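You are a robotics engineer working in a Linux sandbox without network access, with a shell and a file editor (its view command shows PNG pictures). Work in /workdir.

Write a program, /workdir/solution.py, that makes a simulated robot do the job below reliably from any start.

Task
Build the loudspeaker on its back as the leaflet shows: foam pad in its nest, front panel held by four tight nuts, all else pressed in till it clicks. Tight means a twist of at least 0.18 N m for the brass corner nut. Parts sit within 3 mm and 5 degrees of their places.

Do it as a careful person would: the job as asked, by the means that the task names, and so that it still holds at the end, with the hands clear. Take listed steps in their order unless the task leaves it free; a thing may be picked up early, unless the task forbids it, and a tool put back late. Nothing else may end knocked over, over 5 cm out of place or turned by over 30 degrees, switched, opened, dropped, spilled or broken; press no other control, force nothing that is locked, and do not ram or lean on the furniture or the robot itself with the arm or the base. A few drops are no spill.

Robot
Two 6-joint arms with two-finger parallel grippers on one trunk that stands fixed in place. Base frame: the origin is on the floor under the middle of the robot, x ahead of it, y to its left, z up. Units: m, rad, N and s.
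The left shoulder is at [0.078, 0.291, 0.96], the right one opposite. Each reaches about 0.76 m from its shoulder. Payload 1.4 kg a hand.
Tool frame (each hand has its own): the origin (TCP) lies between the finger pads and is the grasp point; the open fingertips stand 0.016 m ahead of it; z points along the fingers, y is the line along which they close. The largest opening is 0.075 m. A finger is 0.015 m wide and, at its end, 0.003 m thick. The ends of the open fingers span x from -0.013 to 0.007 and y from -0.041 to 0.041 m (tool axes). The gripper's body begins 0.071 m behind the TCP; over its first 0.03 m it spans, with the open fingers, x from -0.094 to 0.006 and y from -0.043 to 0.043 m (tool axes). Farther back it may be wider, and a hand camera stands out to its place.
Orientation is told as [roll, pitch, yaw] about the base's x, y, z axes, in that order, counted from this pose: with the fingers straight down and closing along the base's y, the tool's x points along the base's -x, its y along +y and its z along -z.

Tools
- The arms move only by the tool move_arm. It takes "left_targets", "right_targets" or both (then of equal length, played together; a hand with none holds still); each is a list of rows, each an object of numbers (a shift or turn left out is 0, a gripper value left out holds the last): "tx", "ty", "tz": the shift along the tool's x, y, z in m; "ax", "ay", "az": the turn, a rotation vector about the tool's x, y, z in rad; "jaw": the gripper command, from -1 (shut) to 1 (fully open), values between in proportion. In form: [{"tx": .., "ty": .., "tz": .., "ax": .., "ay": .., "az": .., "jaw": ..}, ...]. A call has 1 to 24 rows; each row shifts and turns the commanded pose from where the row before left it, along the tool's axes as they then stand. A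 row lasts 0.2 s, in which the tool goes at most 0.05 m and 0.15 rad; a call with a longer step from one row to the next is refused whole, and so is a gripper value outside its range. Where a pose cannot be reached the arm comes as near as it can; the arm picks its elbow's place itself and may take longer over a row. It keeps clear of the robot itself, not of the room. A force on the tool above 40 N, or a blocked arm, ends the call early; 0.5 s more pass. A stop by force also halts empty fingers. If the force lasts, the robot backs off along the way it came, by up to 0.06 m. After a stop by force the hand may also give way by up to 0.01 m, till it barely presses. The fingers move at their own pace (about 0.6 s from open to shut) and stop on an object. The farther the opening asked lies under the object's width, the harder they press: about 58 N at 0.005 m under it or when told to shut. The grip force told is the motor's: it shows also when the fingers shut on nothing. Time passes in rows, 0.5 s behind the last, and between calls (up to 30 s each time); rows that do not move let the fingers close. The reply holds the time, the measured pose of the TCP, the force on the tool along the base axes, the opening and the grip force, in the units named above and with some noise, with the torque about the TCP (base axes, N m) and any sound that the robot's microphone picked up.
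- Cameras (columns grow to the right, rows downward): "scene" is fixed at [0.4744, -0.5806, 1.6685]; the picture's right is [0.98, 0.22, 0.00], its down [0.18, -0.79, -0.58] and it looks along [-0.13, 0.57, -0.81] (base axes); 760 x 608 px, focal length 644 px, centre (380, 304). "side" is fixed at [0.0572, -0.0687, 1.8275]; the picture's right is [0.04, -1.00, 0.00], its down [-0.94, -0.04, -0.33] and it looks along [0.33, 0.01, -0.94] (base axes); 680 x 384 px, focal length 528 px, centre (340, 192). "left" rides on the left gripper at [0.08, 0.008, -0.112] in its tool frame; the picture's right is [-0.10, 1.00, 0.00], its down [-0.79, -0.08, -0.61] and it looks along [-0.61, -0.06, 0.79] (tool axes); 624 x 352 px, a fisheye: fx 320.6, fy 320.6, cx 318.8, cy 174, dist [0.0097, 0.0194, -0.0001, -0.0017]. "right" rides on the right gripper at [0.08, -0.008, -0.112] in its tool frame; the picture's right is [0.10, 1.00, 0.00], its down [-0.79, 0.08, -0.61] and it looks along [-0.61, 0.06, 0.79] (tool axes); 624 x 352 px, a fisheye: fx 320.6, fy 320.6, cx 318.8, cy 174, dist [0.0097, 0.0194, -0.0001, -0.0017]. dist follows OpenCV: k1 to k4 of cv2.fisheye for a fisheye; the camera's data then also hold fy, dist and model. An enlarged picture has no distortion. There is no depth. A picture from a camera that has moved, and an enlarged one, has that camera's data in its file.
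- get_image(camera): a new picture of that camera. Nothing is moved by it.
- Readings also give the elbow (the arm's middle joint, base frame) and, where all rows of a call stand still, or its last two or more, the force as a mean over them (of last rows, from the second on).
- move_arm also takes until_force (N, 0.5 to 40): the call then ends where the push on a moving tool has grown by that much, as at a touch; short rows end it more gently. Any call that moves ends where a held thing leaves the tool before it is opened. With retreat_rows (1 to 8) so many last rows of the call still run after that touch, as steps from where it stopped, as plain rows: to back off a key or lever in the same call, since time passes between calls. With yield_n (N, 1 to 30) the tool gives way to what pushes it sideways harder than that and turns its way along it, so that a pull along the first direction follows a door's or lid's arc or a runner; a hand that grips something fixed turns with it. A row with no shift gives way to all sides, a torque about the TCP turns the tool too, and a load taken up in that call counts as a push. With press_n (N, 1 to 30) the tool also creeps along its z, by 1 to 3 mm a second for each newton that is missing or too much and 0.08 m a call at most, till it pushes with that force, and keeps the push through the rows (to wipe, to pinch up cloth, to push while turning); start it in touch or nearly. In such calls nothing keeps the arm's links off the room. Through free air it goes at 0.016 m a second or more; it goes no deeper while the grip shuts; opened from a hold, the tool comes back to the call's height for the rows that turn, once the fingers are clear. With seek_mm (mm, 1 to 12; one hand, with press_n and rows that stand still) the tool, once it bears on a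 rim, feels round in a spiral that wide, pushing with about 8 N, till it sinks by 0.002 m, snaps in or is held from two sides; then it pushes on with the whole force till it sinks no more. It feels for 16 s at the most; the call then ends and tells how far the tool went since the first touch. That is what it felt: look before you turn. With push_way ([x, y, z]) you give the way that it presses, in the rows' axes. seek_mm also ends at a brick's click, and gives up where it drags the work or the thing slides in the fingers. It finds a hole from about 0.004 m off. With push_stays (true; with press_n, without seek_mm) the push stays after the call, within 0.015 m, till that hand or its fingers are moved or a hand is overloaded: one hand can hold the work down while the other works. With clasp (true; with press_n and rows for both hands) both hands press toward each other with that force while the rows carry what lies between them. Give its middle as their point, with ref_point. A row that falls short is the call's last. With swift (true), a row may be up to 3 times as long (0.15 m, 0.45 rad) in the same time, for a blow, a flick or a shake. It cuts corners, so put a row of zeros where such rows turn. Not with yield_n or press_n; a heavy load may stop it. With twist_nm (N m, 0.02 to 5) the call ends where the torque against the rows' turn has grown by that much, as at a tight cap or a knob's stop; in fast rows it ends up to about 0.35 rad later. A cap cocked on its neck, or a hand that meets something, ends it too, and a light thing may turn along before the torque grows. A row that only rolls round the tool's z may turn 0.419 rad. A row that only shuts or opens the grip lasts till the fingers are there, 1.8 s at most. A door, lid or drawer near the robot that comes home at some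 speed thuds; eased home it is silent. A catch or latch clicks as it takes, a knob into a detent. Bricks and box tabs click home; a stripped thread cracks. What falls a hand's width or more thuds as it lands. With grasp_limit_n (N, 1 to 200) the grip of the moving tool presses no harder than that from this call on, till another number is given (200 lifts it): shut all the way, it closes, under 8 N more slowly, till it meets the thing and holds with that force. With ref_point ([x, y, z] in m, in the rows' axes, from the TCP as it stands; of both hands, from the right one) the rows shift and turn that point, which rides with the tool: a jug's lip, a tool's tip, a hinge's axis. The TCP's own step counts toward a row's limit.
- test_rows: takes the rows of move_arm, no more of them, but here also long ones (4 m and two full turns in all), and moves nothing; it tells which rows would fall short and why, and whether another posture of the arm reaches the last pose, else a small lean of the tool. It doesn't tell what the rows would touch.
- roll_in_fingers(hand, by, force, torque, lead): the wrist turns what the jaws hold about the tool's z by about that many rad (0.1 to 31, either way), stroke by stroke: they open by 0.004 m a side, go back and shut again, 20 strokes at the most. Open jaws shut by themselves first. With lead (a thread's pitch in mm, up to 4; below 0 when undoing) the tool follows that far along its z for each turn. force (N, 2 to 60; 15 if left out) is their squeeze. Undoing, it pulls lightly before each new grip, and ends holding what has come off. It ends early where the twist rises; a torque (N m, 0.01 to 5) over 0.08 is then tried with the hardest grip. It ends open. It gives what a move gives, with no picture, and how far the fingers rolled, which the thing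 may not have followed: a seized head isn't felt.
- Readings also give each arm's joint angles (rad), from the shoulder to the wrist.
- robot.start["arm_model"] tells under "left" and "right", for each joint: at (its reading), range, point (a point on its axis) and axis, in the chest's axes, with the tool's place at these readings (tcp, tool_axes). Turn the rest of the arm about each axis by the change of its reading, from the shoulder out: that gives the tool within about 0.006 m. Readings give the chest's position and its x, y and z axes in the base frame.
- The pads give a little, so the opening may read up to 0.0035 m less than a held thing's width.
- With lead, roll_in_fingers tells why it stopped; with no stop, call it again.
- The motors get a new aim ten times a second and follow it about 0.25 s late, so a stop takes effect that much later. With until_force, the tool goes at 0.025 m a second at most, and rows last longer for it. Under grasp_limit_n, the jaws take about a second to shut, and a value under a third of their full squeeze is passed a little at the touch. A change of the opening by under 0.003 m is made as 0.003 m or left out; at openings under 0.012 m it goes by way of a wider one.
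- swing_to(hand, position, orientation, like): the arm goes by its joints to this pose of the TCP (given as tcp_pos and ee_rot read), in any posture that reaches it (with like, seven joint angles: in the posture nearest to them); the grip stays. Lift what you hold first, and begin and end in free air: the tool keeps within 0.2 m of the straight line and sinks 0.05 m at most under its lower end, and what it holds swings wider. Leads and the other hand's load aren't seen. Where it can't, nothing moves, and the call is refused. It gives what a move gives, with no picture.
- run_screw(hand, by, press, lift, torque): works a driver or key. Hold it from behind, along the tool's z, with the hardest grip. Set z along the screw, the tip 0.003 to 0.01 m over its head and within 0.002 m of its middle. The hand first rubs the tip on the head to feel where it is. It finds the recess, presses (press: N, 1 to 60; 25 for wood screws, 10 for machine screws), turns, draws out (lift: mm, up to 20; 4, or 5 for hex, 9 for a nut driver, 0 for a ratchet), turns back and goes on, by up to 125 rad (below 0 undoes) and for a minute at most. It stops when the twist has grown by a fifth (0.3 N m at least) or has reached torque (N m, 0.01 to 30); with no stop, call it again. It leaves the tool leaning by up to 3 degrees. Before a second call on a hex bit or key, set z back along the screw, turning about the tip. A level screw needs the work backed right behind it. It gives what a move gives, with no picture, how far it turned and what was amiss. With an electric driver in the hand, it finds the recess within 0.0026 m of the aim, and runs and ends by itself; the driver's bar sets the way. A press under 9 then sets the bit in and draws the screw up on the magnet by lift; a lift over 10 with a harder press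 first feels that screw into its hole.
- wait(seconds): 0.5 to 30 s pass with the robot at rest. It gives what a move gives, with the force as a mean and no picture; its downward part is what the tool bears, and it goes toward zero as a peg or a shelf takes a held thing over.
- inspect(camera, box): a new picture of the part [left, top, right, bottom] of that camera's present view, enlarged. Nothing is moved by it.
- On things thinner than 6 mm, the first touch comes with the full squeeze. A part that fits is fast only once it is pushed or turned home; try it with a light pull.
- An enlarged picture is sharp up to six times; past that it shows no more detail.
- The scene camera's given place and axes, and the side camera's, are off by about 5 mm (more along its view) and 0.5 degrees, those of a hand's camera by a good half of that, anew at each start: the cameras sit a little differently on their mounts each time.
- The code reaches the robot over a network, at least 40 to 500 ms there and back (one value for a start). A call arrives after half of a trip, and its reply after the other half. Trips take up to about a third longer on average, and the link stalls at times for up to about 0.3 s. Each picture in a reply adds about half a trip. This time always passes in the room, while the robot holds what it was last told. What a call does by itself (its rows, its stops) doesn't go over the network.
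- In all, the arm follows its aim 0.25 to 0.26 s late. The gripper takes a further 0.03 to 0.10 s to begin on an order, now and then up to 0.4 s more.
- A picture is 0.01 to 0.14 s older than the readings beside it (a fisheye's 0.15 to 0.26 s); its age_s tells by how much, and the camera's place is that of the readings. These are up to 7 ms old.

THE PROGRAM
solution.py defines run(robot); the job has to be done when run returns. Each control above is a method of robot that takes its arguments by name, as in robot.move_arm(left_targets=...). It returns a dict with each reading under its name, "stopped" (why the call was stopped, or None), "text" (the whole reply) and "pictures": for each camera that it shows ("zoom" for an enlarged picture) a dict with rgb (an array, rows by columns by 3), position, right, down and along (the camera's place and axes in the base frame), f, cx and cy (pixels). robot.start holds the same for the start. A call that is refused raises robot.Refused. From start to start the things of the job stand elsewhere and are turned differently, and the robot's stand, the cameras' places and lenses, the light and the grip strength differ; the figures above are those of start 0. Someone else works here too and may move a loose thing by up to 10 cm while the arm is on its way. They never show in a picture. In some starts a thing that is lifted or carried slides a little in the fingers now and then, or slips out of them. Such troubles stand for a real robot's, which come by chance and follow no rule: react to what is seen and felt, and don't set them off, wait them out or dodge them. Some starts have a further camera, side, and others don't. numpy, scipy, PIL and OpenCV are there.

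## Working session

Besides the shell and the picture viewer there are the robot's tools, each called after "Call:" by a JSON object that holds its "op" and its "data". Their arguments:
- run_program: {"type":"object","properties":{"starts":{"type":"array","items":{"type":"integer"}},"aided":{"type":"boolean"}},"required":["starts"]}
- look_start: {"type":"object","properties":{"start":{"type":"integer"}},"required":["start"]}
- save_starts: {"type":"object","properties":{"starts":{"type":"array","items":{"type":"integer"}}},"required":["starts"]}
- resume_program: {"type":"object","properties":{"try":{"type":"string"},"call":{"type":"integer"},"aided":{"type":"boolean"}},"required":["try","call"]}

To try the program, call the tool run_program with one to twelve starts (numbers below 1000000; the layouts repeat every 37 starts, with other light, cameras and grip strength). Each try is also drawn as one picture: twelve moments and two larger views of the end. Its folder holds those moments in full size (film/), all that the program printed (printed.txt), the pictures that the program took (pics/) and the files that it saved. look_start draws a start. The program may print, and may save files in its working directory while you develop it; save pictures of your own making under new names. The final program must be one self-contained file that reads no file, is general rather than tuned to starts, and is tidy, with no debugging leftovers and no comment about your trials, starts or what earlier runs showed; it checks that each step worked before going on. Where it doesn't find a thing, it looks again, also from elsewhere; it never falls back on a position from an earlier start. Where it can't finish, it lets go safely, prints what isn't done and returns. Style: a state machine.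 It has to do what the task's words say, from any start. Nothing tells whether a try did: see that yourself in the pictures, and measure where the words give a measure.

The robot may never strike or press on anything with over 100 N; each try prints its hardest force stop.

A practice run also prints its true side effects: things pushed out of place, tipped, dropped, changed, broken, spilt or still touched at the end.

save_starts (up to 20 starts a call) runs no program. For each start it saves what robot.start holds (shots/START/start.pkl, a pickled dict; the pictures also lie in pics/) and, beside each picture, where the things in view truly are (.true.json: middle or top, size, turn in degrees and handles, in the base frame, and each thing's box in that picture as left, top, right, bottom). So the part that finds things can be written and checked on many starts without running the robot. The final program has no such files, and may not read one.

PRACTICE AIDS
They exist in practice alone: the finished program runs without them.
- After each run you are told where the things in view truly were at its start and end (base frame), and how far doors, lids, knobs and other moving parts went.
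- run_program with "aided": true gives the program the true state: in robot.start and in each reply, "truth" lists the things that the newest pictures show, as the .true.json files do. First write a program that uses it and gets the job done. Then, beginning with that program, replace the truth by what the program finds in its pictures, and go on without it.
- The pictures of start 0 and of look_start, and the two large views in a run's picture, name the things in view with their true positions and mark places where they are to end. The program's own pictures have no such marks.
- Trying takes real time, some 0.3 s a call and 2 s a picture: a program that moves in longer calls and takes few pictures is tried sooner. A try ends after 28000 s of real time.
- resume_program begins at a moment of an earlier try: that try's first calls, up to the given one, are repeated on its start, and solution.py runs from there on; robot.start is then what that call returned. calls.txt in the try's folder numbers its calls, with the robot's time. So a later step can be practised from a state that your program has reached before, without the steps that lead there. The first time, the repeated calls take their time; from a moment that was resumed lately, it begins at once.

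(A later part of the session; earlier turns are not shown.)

```bash
cd /workdir && ls -la . src dev && cat src/10_math.py src/20_vision.py
```

```text
.:
total 48
drwxr-xr-x  9 agent agent 4096 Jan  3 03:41 .
drwxr-xr-x 22 root  root  4096 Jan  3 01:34 ..
drwxr-xr-x  3 agent agent 4096 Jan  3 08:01 dev
drwxr-xr-x  2 agent agent 4096 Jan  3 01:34 pics
drwxr-xr-x 39 agent agent 4096 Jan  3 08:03 runs
drwxr-xr-x 22 agent agent 4096 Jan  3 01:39 shots
-rw-r--r--  1 agent agent   70 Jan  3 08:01 solution.py
drwxr-xr-x  2 agent agent 4096 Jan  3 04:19 src
drwxr-xr-x  3 agent agent 4096 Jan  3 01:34 start0
-rw-r--r--  1 agent agent 1171 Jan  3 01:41 tools_sum.py
drwxr-xr-x  2 agent agent 4096 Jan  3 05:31 view

dev:
total 196
drwxr-xr-x 3 agent agent  4096 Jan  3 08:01 .
drwxr-xr-x 9 agent agent  4096 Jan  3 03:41 ..
drwxr-xr-x 2 agent agent  4096 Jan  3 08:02 __pycache__
-rw-r--r-- 1 agent agent  2023 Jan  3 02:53 ba.py
-rw-r--r-- 1 agent agent  1732 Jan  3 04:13 ba2.py
-rw-r--r-- 1 agent agent  3833 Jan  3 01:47 base.py
-rw-r--r-- 1 agent agent  2324 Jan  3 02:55 cal1.py
-rw-r--r-- 1 agent agent  4109 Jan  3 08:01 collect.py
-rw-r--r-- 1 agent agent  9654 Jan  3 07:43 exp.py
-rw-r--r-- 1 agent agent  2291 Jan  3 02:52 geo1.py
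-rw-r--r-- 1 agent agent  2655 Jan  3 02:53 geo2.py
-rw-r--r-- 1 agent agent  3526 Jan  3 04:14 geo3.py
-rw-r--r-- 1 agent agent  1928 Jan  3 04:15 geo4.py
-rw-r--r-- 1 agent agent  1849 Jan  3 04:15 geo5.py
-rw-r--r-- 1 agent agent  1116 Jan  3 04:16 geo6.py
-rw-r--r-- 1 agent agent     0 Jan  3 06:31 jobs.txt
-rw-r--r-- 1 agent agent  1189 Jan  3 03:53 lib.py
-rw-r--r-- 1 agent agent   874 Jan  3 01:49 mont.py
-rw-r--r-- 1 agent agent  4537 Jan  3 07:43 nut1.py
-rw-r--r-- 1 agent agent 72085 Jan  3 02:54 poses.pkl
-rw-r--r-- 1 agent agent  1339 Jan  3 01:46 reach.py
-rw-r--r-- 1 agent agent   367 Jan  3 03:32 stiff.py
-rw-r--r-- 1 agent agent   872 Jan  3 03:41 t1.py
-rw-r--r-- 1 agent agent  1381 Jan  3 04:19 t2.py
-rw-r--r-- 1 agent agent   860 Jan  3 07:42 t3.py
-rw-r--r-- 1 agent agent 10840 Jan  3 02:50 vis.py
-rw-r--r-- 1 agent agent   948 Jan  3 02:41 vis0.py

src:
total 68
drwxr-xr-x 2 agent agent  4096 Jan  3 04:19 .
drwxr-xr-x 9 agent agent  4096 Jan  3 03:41 ..
-rw-r--r-- 1 agent agent  3002 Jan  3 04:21 10_math.py
-rw-r--r-- 1 agent agent 13083 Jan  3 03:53 20_vision.py
-rw-r--r-- 1 agent agent  5240 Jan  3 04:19 30_models.py
-rw-r--r-- 1 agent agent 15788 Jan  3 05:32 40_arm.py
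-rw-r--r-- 1 agent agent  7277 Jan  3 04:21 50_scene.py
-rw-r--r-- 1 agent agent  6750 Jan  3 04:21 60_plan.py
"""Builds the loudspeaker of the leaflet with two arms and their hand cameras."""
from collections import namedtuple

import cv2
import numpy as np
from scipy.ndimage import gaussian_filter1d, maximum_filter, maximum_filter1d
from scipy.spatial.transform import Rotation

MM = 1e-3
DEG = np.pi / 180
X, Y, Z = np.eye(3)
FINGERS_DOWN = np.diag([-1.0, 1.0, -1.0])
RNG = np.random.default_rng(0)


class Trouble(Exception):
    """A step did not work as it should; the state machine decides what follows."""


class Stopped(Trouble):
    """The robot ended a move early."""


# ---------------------------------------------------------------- poses

def turn(vector):
    """Rotation matrices of one or many rotation vectors."""
    vector = np.asarray(vector, float)
    if vector.ndim == 1:
        return cv2.Rodrigues(vector)[0]
    return Rotation.from_rotvec(vector).as_matrix()


def rotvec(R):
    return Rotation.from_matrix(R).as_rotvec()


def pose(R=None, p=(0, 0, 0)):
    R = np.eye(3) if R is None else np.asarray(R)
    p = np.asarray(p, float)
    T = np.zeros(np.broadcast_shapes(R.shape[:-2], p.shape[:-1]) + (4, 4))
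    T[..., :3, :3], T[..., :3, 3], T[..., 3, 3] = R, p, 1
    return T


def shift(*p):
    return pose(None, p[0] if len(p) == 1 else p)


def spin(angle):
    return pose(turn(np.multiply.outer(angle, Z)))


def inv(T):
    R = np.swapaxes(T[..., :3, :3], -1, -2)
    return pose(R, -(R @ T[..., :3, 3:])[..., 0])


def moved(T, points):
    return np.asarray(points) @ T[:3, :3].T + T[:3, 3]


def unit(v):
    v = np.asarray(v, float)
    return v / np.maximum(np.linalg.norm(v, axis=-1, keepdims=True), 1e-12)


def wrap(angle):
    return (angle + np.pi) % (2 * np.pi) - np.pi


def around(count):
    """So many level unit vectors, evenly spread."""
    angles = np.arange(count) * 2 * np.pi / count
    return np.c_[np.cos(angles), np.sin(angles), np.zeros(count)]


def yaw_of(T):
    return np.arctan2(T[1, 0], T[0, 0])


def tilt_of(T):
    return np.arccos(np.clip(T[2, 2], -1, 1))


def swing(a, b):
    """The shortest rotation that takes direction a to direction b."""
    axis = np.cross(a, b)
    return turn(unit(axis) * np.arctan2(np.linalg.norm(axis), np.dot(a, b)))


def blend(A, B, parts):
    """Poses from A to B: straight in place, evenly turned."""
    parts = np.asarray(parts, float)[:, None]
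    w = rotvec(A[:3, :3].T @ B[:3, :3])
    return pose(A[:3, :3] @ turn(parts * w), A[:3, 3] + parts * (B[:3, 3] - A[:3, 3]))


def gap(A, B):
    """Shift and rotation vector, in the outer frame, that take pose A to pose B."""
    return np.r_[B[:3, 3] - A[:3, 3], rotvec(B[:3, :3] @ A[:3, :3].T)]


def leaning(heading, lean, bank=0.0):
    """Tool axes with the fingers leaning by `lean` from straight down towards `heading`."""
    heading, lean, bank = np.broadcast_arrays(heading, lean, bank)
    return (turn(np.multiply.outer(heading, Z)) @ turn(np.multiply.outer(-lean, Y))
            @ turn(np.multiply.outer(bank, X)) @ FINGERS_DOWN)


# ---------------------------------------------------------------- shapes and pictures

class Shape:
    """A thing as solids (which hide and collide), outlines (which are fitted) and coloured spots. Sizes go in as mm."""

    def __init__(self):
        self.solids, self.lines, self.circles, self.barrels, self.spots = [], [], [], [], []

    def line(self, a, b):
        self.lines.append((np.array(a) * MM, np.array(b) * MM))
        return self

    def rect(self, low, high, z):
        corners = [(low[0], low[1], z), (high[0], low[1], z), (high[0], high[1], z), (low[0], high[1], z)]
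        for i in range(4):
            self.line(corners[i - 1], corners[i])
        return self

    def circle(self, x, y, z, r):
        self.circles.append((np.array([x, y, z]) * MM, r * MM))
        return self

    def box(self, low, high, edges="", holes=()):
        """edges: t(op), s(ides), b(ottom)."""
        low, high = np.minimum(low, high), np.maximum(low, high)
        self.solids.append(("box", low * MM, high * MM, np.reshape(holes, (-1, 3)) * MM))
        for key, z in (("t", high[2]), ("b", low[2])):
            if key in edges:
                self.rect(low, high, z)
        if "s" in edges:
            for x in (low[0], high[0]):
                for y in (low[1], high[1]):
                    self.line((x, y, low[2]), (x, y, high[2]))
        return self

    def cylinder(self, x, y, r, z0, z1, edges="", bore=0.0):
        """edges: as for a box, and T, B for the two ends of the bore."""
        holes = np.reshape([(x, y, bore)] if bore else [], (-1, 3))
        self.solids.append(("cylinder", np.array([x, y, z0]) * MM, np.array([r, r, z1]) * MM, holes * MM))
        for key, z, radius in (("t", z1, r), ("b", z0, r), ("T", z1, bore), ("B", z0, bore)):
            if key in edges:
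                self.circle(x, y, z, radius)
        if "s" in edges:
            self.barrels.append((np.array([x, y]) * MM, r * MM, z0 * MM, z1 * MM))
        return self

    def paint(self, colour, points):
        self.spots += [(np.array(p) * MM, colour) for p in points]
        return self

    def paint_ring(self, colour, x, y, z, r, count=10):
        return self.paint(colour, (x, y, z) + r * around(count))

    def hulls(self):
        """The corners of each solid, with its holes."""
        for kind, a, b, holes in self.solids:
            if kind == "box":
                yield np.array([(x, y, z) for z in (a[2], b[2]) for x in (a[0], b[0]) for y in (a[1], b[1])]), holes
            else:
                yield np.vstack([np.r_[a[:2], z] + b[0] * around(20) for z in (a[2], b[2])]), holes

    def corners(self):
        return np.vstack([corners for corners, _ in self.hulls()])

    def outline(self, eye, pitch):
        """Points and tangents along all outlines as seen from the eye, `pitch` rad apart."""
        lines = list(self.lines)
        for centre, r, z0, z1 in self.barrels:
            d = eye[:2] - centre
            if np.linalg.norm(d) > r:
                for a in np.arctan2(d[1], d[0]) + np.array([1, -1]) * np.arccos(r / np.linalg.norm(d)):
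                    p = centre + r * np.array([np.cos(a), np.sin(a)])
                    lines.append((np.r_[p, z0], np.r_[p, z1]))
        points, tangents = [np.zeros((0, 3))], [np.zeros((0, 3))]
        for a, b in lines:
            n = int(np.clip(np.linalg.norm(b - a) / (pitch * max(np.linalg.norm((a + b) / 2 - eye), 0.08)), 1, 40))
            points.append(a + np.outer((np.arange(n) + 0.5) / n, b - a))
            tangents.append(np.tile(unit(b - a), (n, 1)))
        for centre, r in self.circles:
            ring = around(int(np.clip(2 * np.pi * r / (pitch * np.linalg.norm(centre - eye)), 12, 80)))
            points.append(centre + r * ring)
            tangents.append(np.cross(Z, ring))
        return np.vstack(points), np.vstack(tangents)

    def hides(self, eye, points, grow):
        d = points - eye
        d = np.where(np.abs(d) < 1e-9, 1e-9, d)
        hidden = np.zeros(len(points), bool)
        for kind, a, b, holes in self.solids:
            t0, t1 = (a - grow - eye) / d, (b + grow - eye) / d
            near, far = np.minimum(t0, t1), np.maximum(t0, t1)
            if kind == "box":
                near, far = near.max(1), far.min(1)
            else:
                o, flat = eye[:2] - a[:2], (d[:, :2] ** 2).sum(1)
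                mid = -d[:, :2] @ o
                half = np.sqrt(np.maximum(mid * mid - flat * (o @ o - (b[0] + grow) ** 2), 0))
                near, far = np.maximum(near[:, 2], (mid - half) / flat), np.minimum(far[:, 2], (mid + half) / flat)
            near, far = np.maximum(near, 0), np.minimum(far, 1)
            hit = near < far
            for x, y, r in holes:
                hit &= np.maximum(*[np.linalg.norm(eye[:2] + t[:, None] * d[:, :2] - (x, y), axis=1)
                                    for t in (near, far)]) > r - grow
            hidden |= hit
        return hidden


class View:
    """A pinhole picture with its camera's pose; `free` marks the pixels that the hands do not cover."""

    def __init__(self, picture):
        self.rgb = np.asarray(picture["rgb"])
        self.f, self.centre = picture["f"], np.array([picture["cx"], picture["cy"]]) - 0.5
        u, _, vt = np.linalg.svd(np.array([picture["right"], picture["down"], picture["along"]]).T)
        self.T = pose(u @ vt, picture["position"])
        self.free = np.ones(self.rgb.shape[:2], np.uint8)
        self.blurred = {}

    @property
    def eye(self):
        return self.T[:3, 3]

    def project(self, points):
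        c = (np.asarray(points) - self.eye) @ self.T[:3, :3]
        return c[..., :2] / np.maximum(c[..., 2:], 1e-4) * self.f + self.centre

    def ray(self, pixels):
        d = (np.asarray(pixels) - self.centre) / self.f
        return np.concatenate([d, np.ones_like(d[..., :1])], -1) @ self.T[:3, :3].T

    def shows(self, points, rim=4):
        pixels = self.project(points)
        inside = (pixels > rim).all(-1) & (pixels < np.array(self.free.shape[::-1]) - rim - 1).all(-1)
        inside &= (points - self.eye) @ self.T[:3, 2] > 0.02
        inside[inside] = self.free[tuple(pixels[inside].round().astype(int).T[::-1])] > 0
        return inside

    def cover(self, hulls):
        for hull in hulls:
            if ((hull - self.eye) @ self.T[:3, 2] > 0.005).all():
                corners = np.clip(self.project(hull), -9000, 9000).round().astype(np.int32)
                cv2.fillConvexPoly(self.free, cv2.convexHull(corners), 0)

    def level(self, k):
        if k not in self.blurred:
            self.blurred[k] = cv2.GaussianBlur(self.rgb.astype(np.float32), (0, 0), 0.8 * k)
        return self.blurred[k]


def sampled(image, pixels, mode=cv2.INTER_LINEAR):
    return cv2.remap(image, pixels.astype(np.float32), None, mode, borderMode=cv2.BORDER_REPLICATE)


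def unhidden(view, points, parts, blockers):
    """Which of the points the view shows, given the parts they lie on and other things round about."""
    seen = view.shows(points)
    for things, grow in ((parts, -0.25 * MM), (blockers, 1.5 * MM)):
        for shape, T in things:
            if seen.any():
                back = inv(T)
                seen[seen] = ~shape.hides(moved(back, view.eye), moved(back, points[seen]), grow)
    return seen


def outline_in(view, parts, blockers, pivot, spacing=7):
    """Visible outline points: their pixels, tangents and normals, and how a twist about the pivot shifts them."""
    points, tangents = [], []
    for shape, T in parts:
        p, t = shape.outline(moved(inv(T), view.eye), spacing / min(view.f, 700))
        points.append(moved(T, p))
        tangents.append(t @ T[:3, :3].T)
    points, tangents = np.vstack(points), np.vstack(tangents)
    seen = unhidden(view, points, parts, blockers)
    points, tangents = points[seen], tangents[seen]
    pixels, c = view.project(points), (points - view.eye) @ view.T[:3, :3]
    along = unit(view.project(points + 1e-4 * tangents) - pixels)
    across = along[:, ::-1] * [-1, 1]
    slope = (np.c_[across, -(across * c[:, :2]).sum(1) / c[:, 2]] * view.f / c[:, 2:]) @ view.T[:3, :3].T
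    return pixels, along, across, np.c_[slope, np.cross(points - pivot, slope)], points


def edges_across(view, pixels, along, across, k, reach):
    """Strength (0 to 1) and place of the picture's edges across each outline point, in steps of k pixels."""
    line = pixels[:, None] + (np.arange(-reach - 1, reach + 2) * k)[None, :, None] * across[:, None]
    taps = [sampled(view.level(k), line + a * k * along[:, None]) for a in (-2, 0, 2)]
    colour = sum(taps) / 3
    step = np.linalg.norm(colour[:, 2:] - colour[:, :-2], axis=2)
    drift = np.linalg.norm(taps[2] - taps[0], axis=2)[:, 1:-1] / 2
    light = gaussian_filter1d(np.linalg.norm(colour, axis=2), 3, axis=1)[:, 1:-1]
    contrast = np.maximum(step - drift, 0) / (light + 60)
    left, mid, right = step[:, :-2], step[:, 1:-1], step[:, 2:]
    peak = np.pad((mid >= left) & (mid > right), ((0, 0), (1, 1)))
    between = np.pad(np.clip((left - right) / np.minimum(2 * (left - 2 * mid + right), -1e-6), -0.5, 0.5), ((0, 0), (1, 1)))
    peak &= (contrast > 0.02) & (sampled(view.free, line[:, 1:-1], cv2.INTER_NEAREST) > 0)
    return peak * contrast ** 2 / (contrast ** 2 + 0.07 ** 2), between + np.arange(-reach, reach + 1)


EDGE_TRUST = 0.15


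def settle(J, strength, place, x, spent, widths):
    """Least squares on the linearised outline, each point drawn to the edges near it; x counts in spreads."""
    for width in widths:
        miss = place - (J @ x)[:, None]
        pull = strength * np.exp(-0.5 * (miss / width) ** 2)
        total = pull.sum(1)
        weight = total / (total + 0.15) * EDGE_TRUST / width ** 2
        mean = (pull * miss).sum(1) / np.maximum(total, 1e-9)
        x = x + np.linalg.solve(J.T @ (J * weight[:, None]) + np.eye(len(x)), J.T @ (weight * mean) - x - spent)
    hits = (strength * np.exp(-0.5 * ((place - (J @ x)[:, None]) / 1.2) ** 2)).max(1)
    return x, hits, weight


def promising(J, strength, reach):
    """A few different twists that lay much of the outline on edges, by random search."""
    soft = gaussian_filter1d(maximum_filter1d(strength, 3, axis=1), 1.2, axis=1)
    soft[:, [0, -1]] = 0
    tries = RNG.normal(size=(2000, J.shape[1])) * RNG.uniform(0.4, 1.3, (2000, 1))
    for scatter in (0.25, 0.1, 0):
        worth = soft[np.arange(len(J)), np.clip((tries @ J.T + reach + 0.5).astype(int), 0, 2 * reach)].sum(1)
        tries = tries[np.argsort(0.5 * (tries ** 2).sum(1) - EDGE_TRUST * worth)[:40]]
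        if scatter:
            tries = np.vstack([tries] + [tries + RNG.normal(size=tries.shape) * scatter for _ in range(25)])
    starts = [np.zeros(J.shape[1])]
    for x in tries:
        if len(starts) < 7 and all(np.abs(J @ (x - other)).mean() > 1.5 for other in starts):
            starts.append(x)
    return starts


def spreads(shifts=(), turns=()):
    """The twists that a fit may use, one column for each, as large as is usual."""
    return np.array([np.r_[s, 0, 0, 0] for s in shifts] + [np.r_[0, 0, 0, w] for w in turns], float).T


Fit = namedtuple("Fit", "move score count information")


def fit(views, parts, pivot, twists, blockers=(), search=True):
    """Moves the parts together about the pivot, till their outlines lie on the edges in the pictures."""
    move, spent, spans = np.eye(4), np.zeros(twists.shape[1]), None
    for turn_no in range(6):
        now, centre = [(shape, move @ T) for shape, T in parts], moved(move, pivot)
        outlines = [outline_in(view, now, blockers, centre) for view in views]
        if sum(len(o[0]) for o in outlines) < 10:
            return Fit(np.eye(4), 0.0, 0, np.zeros((6, 6)))
        if spans is None:
            spans = [2.5 * np.percentile(np.linalg.norm(o[3] @ twists, axis=1), 75) if search and len(o[0]) else 6
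                     for o in outlines]
        steps = [int(np.clip(np.ceil(span / 24), 1, 6)) for span in spans]
        reach = int(np.clip(max(span / k for span, k in zip(spans, steps)) * 1.3 + 3, 7, 40))
        found = [edges_across(view, *o[:3], k, reach) + (o[3] / k,) for view, o, k in zip(views, outlines, steps) if len(o[0])]
        strength, place, slopes = (np.vstack(column) for column in zip(*found))
        J = slopes @ twists
        starts = promising(J, strength, reach) if search and turn_no == 0 else [0 * spent]
        widths = (3, 2.5, 2, 1.5, 1.2, 1, 1) if turn_no < 2 else (1.5, 1.2, 1, 1, 0.8, 0.8)
        x, hits, weight = max((settle(J, strength, place, x, spent, widths) for x in starts),
                              key=lambda s: 2 * EDGE_TRUST * s[1].sum() - 0.5 * ((s[0] + spent) ** 2).sum())
        spent, twist = spent + x, twists @ x
        move = pose(turn(twist[3:]), centre + twist[:3]) @ shift(-centre) @ move
        if turn_no and max(steps) == 1 and np.abs(J @ x).max() < 0.5:
            break
        spans = [min(span / 2.5, 8 * k) for span, k in zip(spans, steps)]
    return Fit(move, float(hits.mean()), len(hits), slopes.T @ (slopes * weight[:, None]))
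```

```bash
cd /workdir && cat src/30_models.py src/40_arm.py
```

```text
# ---------------------------------------------------------------- the things of the job (mm)

CORNERS = [(1, 1), (1, -1), (-1, -1), (-1, 1)]
BOARD_THICKNESS, FLOOR, RIM, FACE, STUD_TOP = 10.5, 10.0, 84.0, 93.0, 105.0
STUDS = [(97 * i, 57 * j) for i, j in CORNERS]
HOLES = [(-36, 0, 43), (70, 0, 16.5), (37, 44, 12.4), (37, -44, 12.4)]
PANEL_REST = (0, 178, 14)


def board_shape():
    """The work board with its pegs and the rails under the panel; the origin is on its top."""
    s = Shape().rect((-146.7, -377), (146.7, 377), 0)
    for y in (-215, -270):
        s.cylinder(-28, y, 7, 0, 16)
    return s


def cabinet_shape():
    s = Shape()
    s.rect((-109.8, -70), (109.8, 70), RIM).rect((-109.8, -70), (109.8, 70), 0).rect((-99.6, -59.6), (99.6, 59.6), RIM)
    s.box((-110, -70, 0), (110, 70, FLOOR)).circle(52, 16, FLOOR, 14.1).circle(52, -19, FLOOR, 7.6)
    for i in (1, -1):
        s.box((-109.8, 59.6 * i, 0), (109.8, 70 * i, RIM)).box((99.6 * i, -70, 0), (109.8 * i, 70, RIM))
    for i, j in CORNERS:
        s.line((109.8 * i, 70 * j, 0), (109.8 * i, 70 * j, RIM)).box((90 * i, 50 * j, 0), (100 * i, 60 * j, RIM))
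        s.cylinder(97 * i, 57 * j, 3, RIM, STUD_TOP, "s")
        for grown in (0, 4):
            x, y, z = 52 + (22.8 + grown) * i, (35.7 + grown) * j, FLOOR + 6
            s.line((x, y, z), (x, 24.7 * j, z)).line((x, y, z), (52 + 11.8 * i, y, z))
    return s


def panel_shape():
    holes = HOLES + [(x, y, 3.25) for x, y in STUDS]
    s = Shape().box((-110, -70, 0), (110, 70, FACE - RIM), "t", holes)
    for x, y, r in holes:
        s.circle(x, y, FACE - RIM, r)
        if r > 10:
            s.circle(x, y, 0, r)
    return s


def crossover_shape():
    s = Shape().box((-22, -35, 0), (22, 35, 3.7), "tsb").box((-20, -31.6, 3.7), (-14.1, -2.1, 8.5), "t")
    s.cylinder(0, 16, 14.1, 26, 28, "tb").cylinder(0, 16, 13.5, 5.7, 26, "s").cylinder(0, 16, 14.1, 3.7, 5.7)
    return s.cylinder(0, -19, 11, 3.7, 10, "tTs", 8.5)


def capacitor_shape():
    return Shape().cylinder(0, 0, 8, 0.6, 31.4, "s").cylinder(0, 0, 7.3, 0, 32, "tb")


def foam_shape():
    return Shape().box((-39.8, -24.6, 0), (39.8, 24.6, 25.8), "tsb")


def nut_shape():
    return Shape().cylinder(0, 0, 11.5, 0, 11, "tsbT", 3.3)


def tube_shape():
    s = Shape().cylinder(0, 0, 10.9, 0, 1.5, "bB", 9.4).cylinder(0, 0, 12.05, 1.5, 30, "s", 9.5)
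    return s.cylinder(0, 0, 15, 30, 39, "tsbT", 9.5)


def tweeter_shape():
    s = Shape().cylinder(0, 0, 15.8, 0, 15, "sb").cylinder(0, 0, 22, 15, 25, "tsb")
    return s.circle(0, 0, 25, 11.2).cylinder(0, 0, 8, 25, 30)


def woofer_shape():
    s = Shape().cylinder(0, 0, 25.7, 0, 14, "sb").cylinder(0, 0, 28, 14, 30).cylinder(0, 0, 40, 34, 41)
    s.cylinder(0, 0, 50, 41.3, 44.3, "tbT", 41).circle(0, 0, 42, 34.4)
    return s.cylinder(0, 0, 11, 41.3, 55, "s").cylinder(0, 0, 7, 55, 64)


def ring_shape():
    return Shape().cylinder(0, 0, 51, 0, 9, "tbTB", 42)


# A finger's cut at several depths: tool z, x of its slanting edge, thickness.
FINGER = np.array([(16, -7.5, 3), (2, -17, 5), (-11, -28, 7), (-25, -43, 12.5), (-38, -57, 18), (-58, -85, 28),
                   (-72, -95, 30)])


def finger_shape():
    """The outline of the open fingers as their own camera sees it, in tool axes."""
    outline = np.array([(-38.6, 38.65, -21.6), (-22.6, 37.15, -6.6), (-12.6, 36.85, 5.4), (-6.1, 36.8, 13.4),
                        (6.4, 36.85, 16), (6.4, 39.8, 16), (6.9, 41.85, 2.4), (7.4, 43.65, -10.6), (7.4, 49.3, -24.6),
                        (7.4, 54.85, -37.6)])
    s = Shape()
    for points in (outline, outline * [1, -1, 1]):
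            s.line(a, b)
    return s


def hand_hulls(opening, spare):
    """Convex pieces that hold the fingers and the gripper's body, in tool axes, grown by `spare` mm."""
    pieces = [[(x, side * (opening * 500 + y), z + spare * (z > 15)) for z, back, thick in pair
               for x in (back - spare, 7.5 + spare) for y in (-spare, thick + spare)]
              for side in (1, -1) for pair in zip(FINGER, FINGER[1:])]
    pieces.append([(x, y, z) for x in (-97, 10) for y in (-48, 48) for z in (-68 + spare, -100)])
    return [np.array(piece) * MM for piece in pieces]


def hand_points(opening):
    """Points all over the hand and its camera, closest together at the fingertips, in tool axes."""
    points = []
    for z in (16, 12, 7, 1, -6, -14, -23, -34, -46, -58, -70):
        back, thick = (np.interp(-z, -FINGER[:, 0], FINGER[:, k]) for k in (1, 2))
        xs = np.linspace(back, 7, 3 + int(-back / 20))
        ys = (0, thick) if thick < 12 else (0, thick / 2, thick)
        points += [(x, side * (opening * 500 + y), z) for x in xs for y in ys for side in (1, -1)]
    points += [(x, y, -69) for x in np.linspace(-96, 9, 7) for y in np.linspace(-45, 45, 5)]
    points += [(x, y, z) for x, y in [(-96, -45), (-96, 0), (-96, 45), (10, -45), (10, 0), (10, 45)] for z in (-85, -103)]
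    points += [p + (-44, 0, z) for p in 42 * around(8) for z in (-135, -175, -215)]
    points += [(x, y, z) for x in (62, 82, 102) for y in (-26, 0, 26) for z in (-95, -135)]
    points += [(x, y, -118) for x in (15, 38) for y in (-14, 14)]
    return np.array(points) * MM


# ---------------------------------------------------------------- one arm

JOINTS = [0, 1, 3, 4, 5, 6]
SQUARE = np.array([0, 0, np.pi / 2, 0, np.pi / 2, 0])
STIFFNESS = np.array([80.0, 80, 80, 10, 10, 10])
LINK_MASS = np.array([1.3, 0.9, 0.45, 0.4, 0.7])
MAX_OPENING = 0.075
# Calibration: joint zeros, sag, backlash, shift and tilt of the base, shift and tilt of the hand.
CAL_SPREAD = np.r_[[.02, .02, .02, .04, .05, .06], [1e-6, 1e-3, 3e-3, 6e-3, 8e-3, 1e-6], [1e-6] * 3, .012, 1e-6, 1e-6,
                   [7e-4] * 6, [.012] * 3, [.015] * 2, [.004] * 3, [.004] * 2]
CAL_USUAL = np.r_[[0] * 6, [0, 1e-3, 2e-3, 5e-3, 5e-3, 0], [0] * 3, .008, 0, 0,
                  [-2.2e-3, -1.3e-3, -2e-4, -4e-4, -1.5e-3, -1.2e-3], [0] * 10]


class Chain:
    """The kinematics of an arm as its readings tell them."""

    def __init__(self, start, side):
        model = start["arm_model"][side]
        chest = np.array(start["chest position"])
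        self.range = np.array(model["range"])[JOINTS]
        self.zero = np.array(model["at"])[JOINTS]
        self.points = np.array(model["point"])[JOINTS] + chest
        self.axes = unit(np.array(model["axis"])[JOINTS])
        u, _, vt = np.linalg.svd(np.array(model["tool_axes"]).T)
        self.tool = pose(u @ vt, np.array(model["tcp"]) + chest)
        self.tool, self.points, self.axes = self.links(SQUARE)
        self.zero = SQUARE
        self.sense = np.sign((self.axes * [Z, Y, Y, Y, Z, X]).sum(1))
        self.base, self.shoulder, elbow, pitch = self.points[:4]
        wrist = np.r_[self.points[4, :2], self.points[5, 2]]
        self.wrist_in_tool = moved(inv(self.tool), wrist)
        self.lengths = [np.linalg.norm(d) for d in (elbow - self.shoulder, pitch - elbow, wrist - pitch)]
        self.crook = np.arctan2(*(pitch - elbow)[[0, 2]])

    def links(self, q):
        """The tool's pose, and a point on each joint's axis with that axis."""
        R, p, points, axes = np.eye(3), np.zeros(3), np.empty((6, 3)), np.empty((6, 3))
        for i in range(6):
            points[i], axes[i] = R @ self.points[i] + p, R @ self.axes[i]
            R = R @ turn(self.axes[i] * (q[i] - self.zero[i]))
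            p = points[i] - R @ self.points[i]
        return pose(R, p) @ self.tool, points, axes

    def jacobian(self, q):
        T, points, axes = self.links(q)
        return T, np.vstack([np.cross(axes, T[:3, 3] - points).T, axes.T])

    def solve(self, T):
        """Joint angles for many poses at once, and how far they stay inside the arm's limits (rad)."""
        upper, fore, neck = self.lengths
        w = T[..., :3, :3] @ self.wrist_in_tool + T[..., :3, 3] - self.base
        a1 = np.arctan2(w[..., 1], w[..., 0])
        M = turn(np.multiply.outer(-a1, Z)) @ T[..., :3, :3] @ self.tool[:3, :3].T
        pitch = np.arctan2(-M[..., 2, 0], M[..., 0, 0])
        r = np.hypot(w[..., 0], w[..., 1]) - (self.shoulder - self.base)[0] - neck * np.cos(pitch)
        h = w[..., 2] - (self.shoulder - self.base)[2] + neck * np.sin(pitch)
        c = (r * r + h * h - upper ** 2 - fore ** 2) / (2 * upper * fore)
        bend = np.arccos(np.clip(c, -1, 1))
        a2 = np.arctan2(r, h) - np.arctan2(fore * np.sin(bend), upper + fore * np.cos(bend))
        a3 = bend - self.crook
        q = SQUARE + self.sense * np.stack([a1, a2, a3, wrap(pitch - a2 - a3), np.arcsin(np.clip(M[..., 1, 0], -1, 1)),
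                                            np.arctan2(-M[..., 1, 2], M[..., 1, 1])], -1)
        room = np.minimum(q - self.range[:, 0], self.range[:, 1] - q)
        room[..., 2] = np.minimum(room[..., 2], bend - 0.3 - 3 * np.maximum(c - 1, 0))
        room[..., 4] -= 0.25
        return q, room.min(-1)

    def exact(self, T):
        q = self.solve(T)[0]
        C, J = self.jacobian(q)
        return q + np.linalg.solve(J.T @ J + 1e-6 * np.eye(6), J.T @ gap(C, T))

    def weight(self, q):
        """The torque that the arm's own weight puts on each joint."""
        T, p, axes = self.links(q)
        middles = np.array([(p[1] + p[2]) / 2, (p[2] + p[3]) / 2, p[4], p[5], moved(T, [-0.044, 0, -0.09])])
        return np.array([np.cross(LINK_MASS[max(i - 1, 0):] @ (middles[max(i - 1, 0):] - p[i]), -9.81 * Z) @ axes[i]
                         for i in range(6)])


class Calibration:
    """Where the hand truly is at given joint readings, learnt from what its camera sees."""

    def __init__(self, chain):
        self.chain, self.values, self.seen = chain, CAL_USUAL.copy(), []
        self.cov = np.diag(CAL_SPREAD ** 2)

    def terms(self, q, slack):
        load = self.chain.weight(q)
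        return np.hstack([np.eye(6), np.diag(load), np.diag(np.tanh(load / 0.03)), np.diag(slack)])

    def ends(self):
        v = self.values
        R = turn(np.r_[v[27:29], 0])
        base = pose(R, v[24:27] + self.chain.shoulder - R @ self.chain.shoulder)
        return base, pose(turn(np.r_[v[32:34], 0]), v[29:32])

    def true(self, q, slack):
        base, hand = self.ends()
        return base @ self.chain.links(q + self.terms(q, slack) @ self.values[:24])[0] @ hand

    def rough_joints(self, T):
        """Joint readings for many true poses, sag and backlash left out, with the room to the limits."""
        base, hand = self.ends()
        q, room = self.chain.solve(inv(base) @ T @ inv(hand))
        q = q - self.values[:6]
        return q, np.minimum(room, np.minimum(q - self.chain.range[:, 0], self.chain.range[:, 1] - q).min(-1))

    def joints(self, T, slack):
        base, hand = self.ends()
        true = q = self.chain.exact(inv(base) @ T @ inv(hand))
        for _ in range(2):
            q = true - self.terms(q, slack) @ self.values[:24]
        return q

    def slopes(self, q, slack):
        T, J = self.chain.jacobian(q + self.values[:6])
        lever = T[:3, 3] - self.chain.shoulder
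        return np.c_[J @ self.terms(q, slack), np.eye(6)[:, :3], np.r_[np.cross(X, lever), X], np.r_[np.cross(Y, lever), Y],
                     np.r_[T[:3, :3], np.zeros((3, 3))], np.r_[np.zeros((3, 2)), T[:3, :2]]]

    def doubt(self, q, slack):
        """Covariance of the hand's true pose."""
        A = self.slopes(q, slack)
        return A @ self.cov @ A.T + np.diag([5e-4] * 3 + [2e-3] * 3) ** 2

    def learn(self, q, slack, T, cov):
        self.seen.append((q, slack, T, np.linalg.inv(cov + np.diag([3e-4] * 3 + [1.2e-3] * 3) ** 2)))
        for rounds in range(4):
            H = np.diag(CAL_SPREAD ** -2.0)
            g = H @ (CAL_USUAL - self.values)
            for q, slack, T, W in self.seen:
                A, e = self.slopes(q, slack), gap(self.true(q, slack), T)
                W = W / (1 + (e @ W @ e / 25 if rounds else 0))
                H, g = H + A.T @ W @ A, g + A.T @ W @ e
            self.cov = np.linalg.inv(H)
            self.values = self.values + self.cov @ g


# A moving joint trails its command by its sag plus or minus its play (rad); both are learnt on the way.
USUAL_SAG = np.array([0, -3.5, -3, 0, 0, 0]) * 1e-3
USUAL_PLAY = np.array([7.5, 25, 14, 16, 12.5, 13]) * 1e-3
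ZOOMS = {"wide": 210, "normal": 160, "close": 100}


class Arm:
    """Moves one arm by its joints, allowing for their friction, and takes pictures with its camera."""

    def __init__(self, robot, side):
        self.robot, self.side = robot, side
        self.chain = Chain(robot.start, side)
        self.calibration = Calibration(self.chain)
        self.q = None
        self.read(robot.start)
        self.aim, self.way, self.lost = self.q.copy(), np.zeros(6), True
        self.sag, self.play_width, self.load = USUAL_SAG.copy(), USUAL_PLAY.copy(), 0.0
        picture = robot.start["pictures"][side]
        self.camera = inv(self.reading) @ View(picture).T
        self.lens = picture["f"], picture["cx"], picture["cy"]
        self.grip_frame, self.finger_doubt = np.eye(4), 6.0

    def read(self, reply):
        side = self.side
        self.reply = reply
        self.reading = pose(Rotation.from_euler("xyz", reply[f"{side}_ee_rot"]).as_matrix() @ FINGERS_DOWN,
                            reply[f"{side}_tcp_pos"])
        before, self.q = self.q, self.chain.exact(self.reading)
        if before is not None:
            pulled = self.aim - self.q - self.lead(np.zeros(6))
            self.way = np.where((np.abs(self.q - before) > 0.002) | (np.abs(pulled) > 0.7 * self.play_width),
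                                np.sign(pulled), self.way)
        self.force = np.array(reply[f"{side}_force"])
        self.opening, self.squeeze = reply[f"{side}_gripper_width"], reply[f"{side}_grasp_force"]
        return reply

    @property
    def T(self):
        """Where the hand truly is."""
        return self.calibration.true(self.q, self.way) @ self.grip_frame

    def joints(self, T, way=np.zeros(6)):
        return self.calibration.joints(T @ inv(self.grip_frame), way)

    def bearing(self, q, force, point=None, torque=np.zeros(3)):
        """How far the commands must lead the joints for the hand to push with this force at this point."""
        T, J = self.chain.jacobian(q)
        lever = np.zeros(3) if point is None else T[:3, :3] @ point
        return J.T @ np.r_[force, np.cross(lever, force) + torque] / STIFFNESS

    def lead(self, way):
        return self.sag + way * self.play_width + self.bearing(self.q, self.load * Z)

    def rows(self, aims, pace):
        """Rows for move_arm along straight lines in joint space, each with the aim that it ends at."""
        rows = []
        for last, aim in zip([self.aim] + aims, aims):
            count, size = 1, np.inf
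            while size > pace:
                path = np.linspace(last, aim, count + 1)
                poses = np.array([self.chain.links(q)[0] for q in path])
                steps = inv(poses[:-1]) @ poses[1:]
                shifts, turns = steps[:, :3, 3], rotvec(steps[:, :3, :3])
                size = max(np.linalg.norm(shifts, axis=1).max() / 0.048, np.linalg.norm(turns, axis=1).max() / 0.145,
                           np.abs(aim - last).max() / count / 0.17)
                count = max(count + 1, int(count * size / pace))
            rows += [(q, dict(zip(("tx", "ty", "tz", "ax", "ay", "az"), values)))
                     for q, values in zip(path[1:], np.c_[shifts, turns].tolist())]
        return rows

    def play(self, aims, rest=0, pace=1.0, opening=None, **options):
        """Commands the joints through the aims, then rests for some rows."""
        rows = self.rows(list(aims) + [aims[-1]] * rest, pace)
        if opening is not None:
            rows[0][1]["jaw"] = float(np.clip(2 * opening / MAX_OPENING - 1, -1, 1))
        for first in range(0, len(rows), 24):
            batch = rows[first:first + 24]
            reply = self.robot.move_arm(**{f"{self.side}_targets": [row for _, row in batch]}, **options)
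            self.aim = batch[-1][0]
            self.read(reply)
            if reply["stopped"] or "out of reach" in reply["text"]:
                self.aim, self.lost = self.q + self.lead(np.zeros(6)), True
                raise Stopped(reply["stopped"] or reply["text"])

    def swing_to(self, q):
        """Sets the command anew, in free air."""
        T = self.chain.links(q)[0]
        angles = Rotation.from_matrix(T[:3, :3] @ FINGERS_DOWN).as_euler("xyz")
        self.aim, self.lost = q, False
        self.read(self.robot.swing_to(hand=self.side, position=T[:3, 3].tolist(), orientation=angles.tolist()))

    def follow(self, path, rest=2, pace=1.0, extra=0.0, free=True, **options):
        """Takes the joints along a path, each command leading its joint by what friction holds back."""
        aims, way, run = [], np.zeros(6), np.zeros(6)
        for last, q in zip([self.q] + list(path), path):
            step = q - last
            now = np.where(np.abs(step) > 0.0008, np.sign(step), way)
            run, way = np.abs(step) + run * (now == way), now
            if not aims:
                aims.append(last + self.lead(0.8 * way) + extra)
            aims.append(q + self.lead(way) + extra)
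        self.play(aims, rest, pace, **options)
        if free and rest >= 2:
            miss = np.where(run > 0.012, np.clip(path[-1] - self.q, -0.03, 0.03), 0)
            self.sag += 0.3 * miss
            self.play_width = np.clip(self.play_width + 0.12 * way * miss, 0.5 * USUAL_PLAY, 2 * USUAL_PLAY)

    def glide(self, T, **options):
        """Takes the hand to T on a straight line."""
        far = gap(self.T, T)
        count = int(max(np.linalg.norm(far[:3]) / 0.016, np.linalg.norm(far[3:]) / 0.08)) + 1
        way = np.sign(self.joints(T) - self.q)
        self.follow([self.joints(P, way) for P in blend(self.T, T, np.arange(1, count + 1) / count)], **options)

    def trim(self, point, goal, within, tries=7):
        """Brings a point of the hand (tool axes) to the goal, moving only the shoulder's lift and the wrist."""
        used, extra, last = [1, 3, 4], np.zeros(6), np.zeros(6)
        for _ in range(tries):
            miss = goal - moved(self.T, point)
            if np.linalg.norm(miss[:2]) < within and abs(miss[2]) < 2 * within:
                return True
            J = self.chain.jacobian(self.q)[1]
            J = (J[:3] + np.cross(J[3:].T, self.T[:3, :3] @ point).T)[:, used]
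            step = np.zeros(6)
            step[used] = np.linalg.solve(J, miss)
            step[used] *= np.abs(step[used]) * np.linalg.norm(J, axis=0) > np.array([1.5, 0.5, 0.5]) * within
            extra = np.where(step * last > 0, extra + 0.7 * step, 0)
            aim = self.q + step + extra + self.lead(np.sign(step))
            self.play([(aim + self.q + self.lead(np.sign(step) * 0.5)) / 2, aim], rest=2)
            last = step
        return False

    def set_opening(self, opening, **options):
        return self.play([self.aim], opening=opening, **options)

    def look(self, zoom="normal", at=None):
        """A picture from the hand's camera, centred on a point if one is given."""
        f, cx, cy = self.lens
        half, middle = ZOOMS[zoom], np.array([cx, cy])
        if at is not None:
            c = moved(inv(self.T @ inv(self.grip_frame) @ self.camera), at)
            middle = middle + f * unit(c[:2]) * np.arctan2(np.linalg.norm(c[:2]), c[2])
        size = np.array([half, min(half, 60)])
        middle = np.clip(middle, size, np.array([624, 352]) - size)
        box = np.r_[middle - size, middle + size].round().astype(int).tolist()
        view = View(self.robot.inspect(camera=self.side, box=box)["pictures"]["zoom"])
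        view.T = self.calibration.true(self.q, self.way) @ inv(self.reading) @ view.T
        view.cover([moved(self.T, hull) for hull in hand_hulls(self.opening, self.finger_doubt)])
        return view

    def learn_from(self, view, landmarks, blockers=()):
        """Corrects the calibration, and the view's pose, by things whose places are known."""
        hand = self.calibration.true(self.q, self.way)
        twists = np.linalg.cholesky(self.calibration.doubt(self.q, self.way))
        found = fit([view], landmarks, hand[:3, 3], twists, blockers)
        if found.score < 0.42 or found.count < 60:
            return False
        self.calibration.learn(self.q, self.way, inv(found.move) @ hand, np.linalg.inv(found.information + np.eye(6)))
        view.T = inv(found.move) @ view.T
        return True

    def find_fingers(self, views):
        """Learns where the open fingers are from views whose poses are given in the hand's axes."""
        tries = [fit(views, [(finger_shape(), np.eye(4))], np.zeros(3), spreads(np.eye(3) * size, np.eye(3) * 0.003))
                 for size in (0.003, 0.004, 0.005)]
        best = max(tries, key=lambda found: found.score)
        if best.score > 0.5:
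            self.grip_frame, self.finger_doubt = best.move, 1.5
        return best.score > 0.5
```

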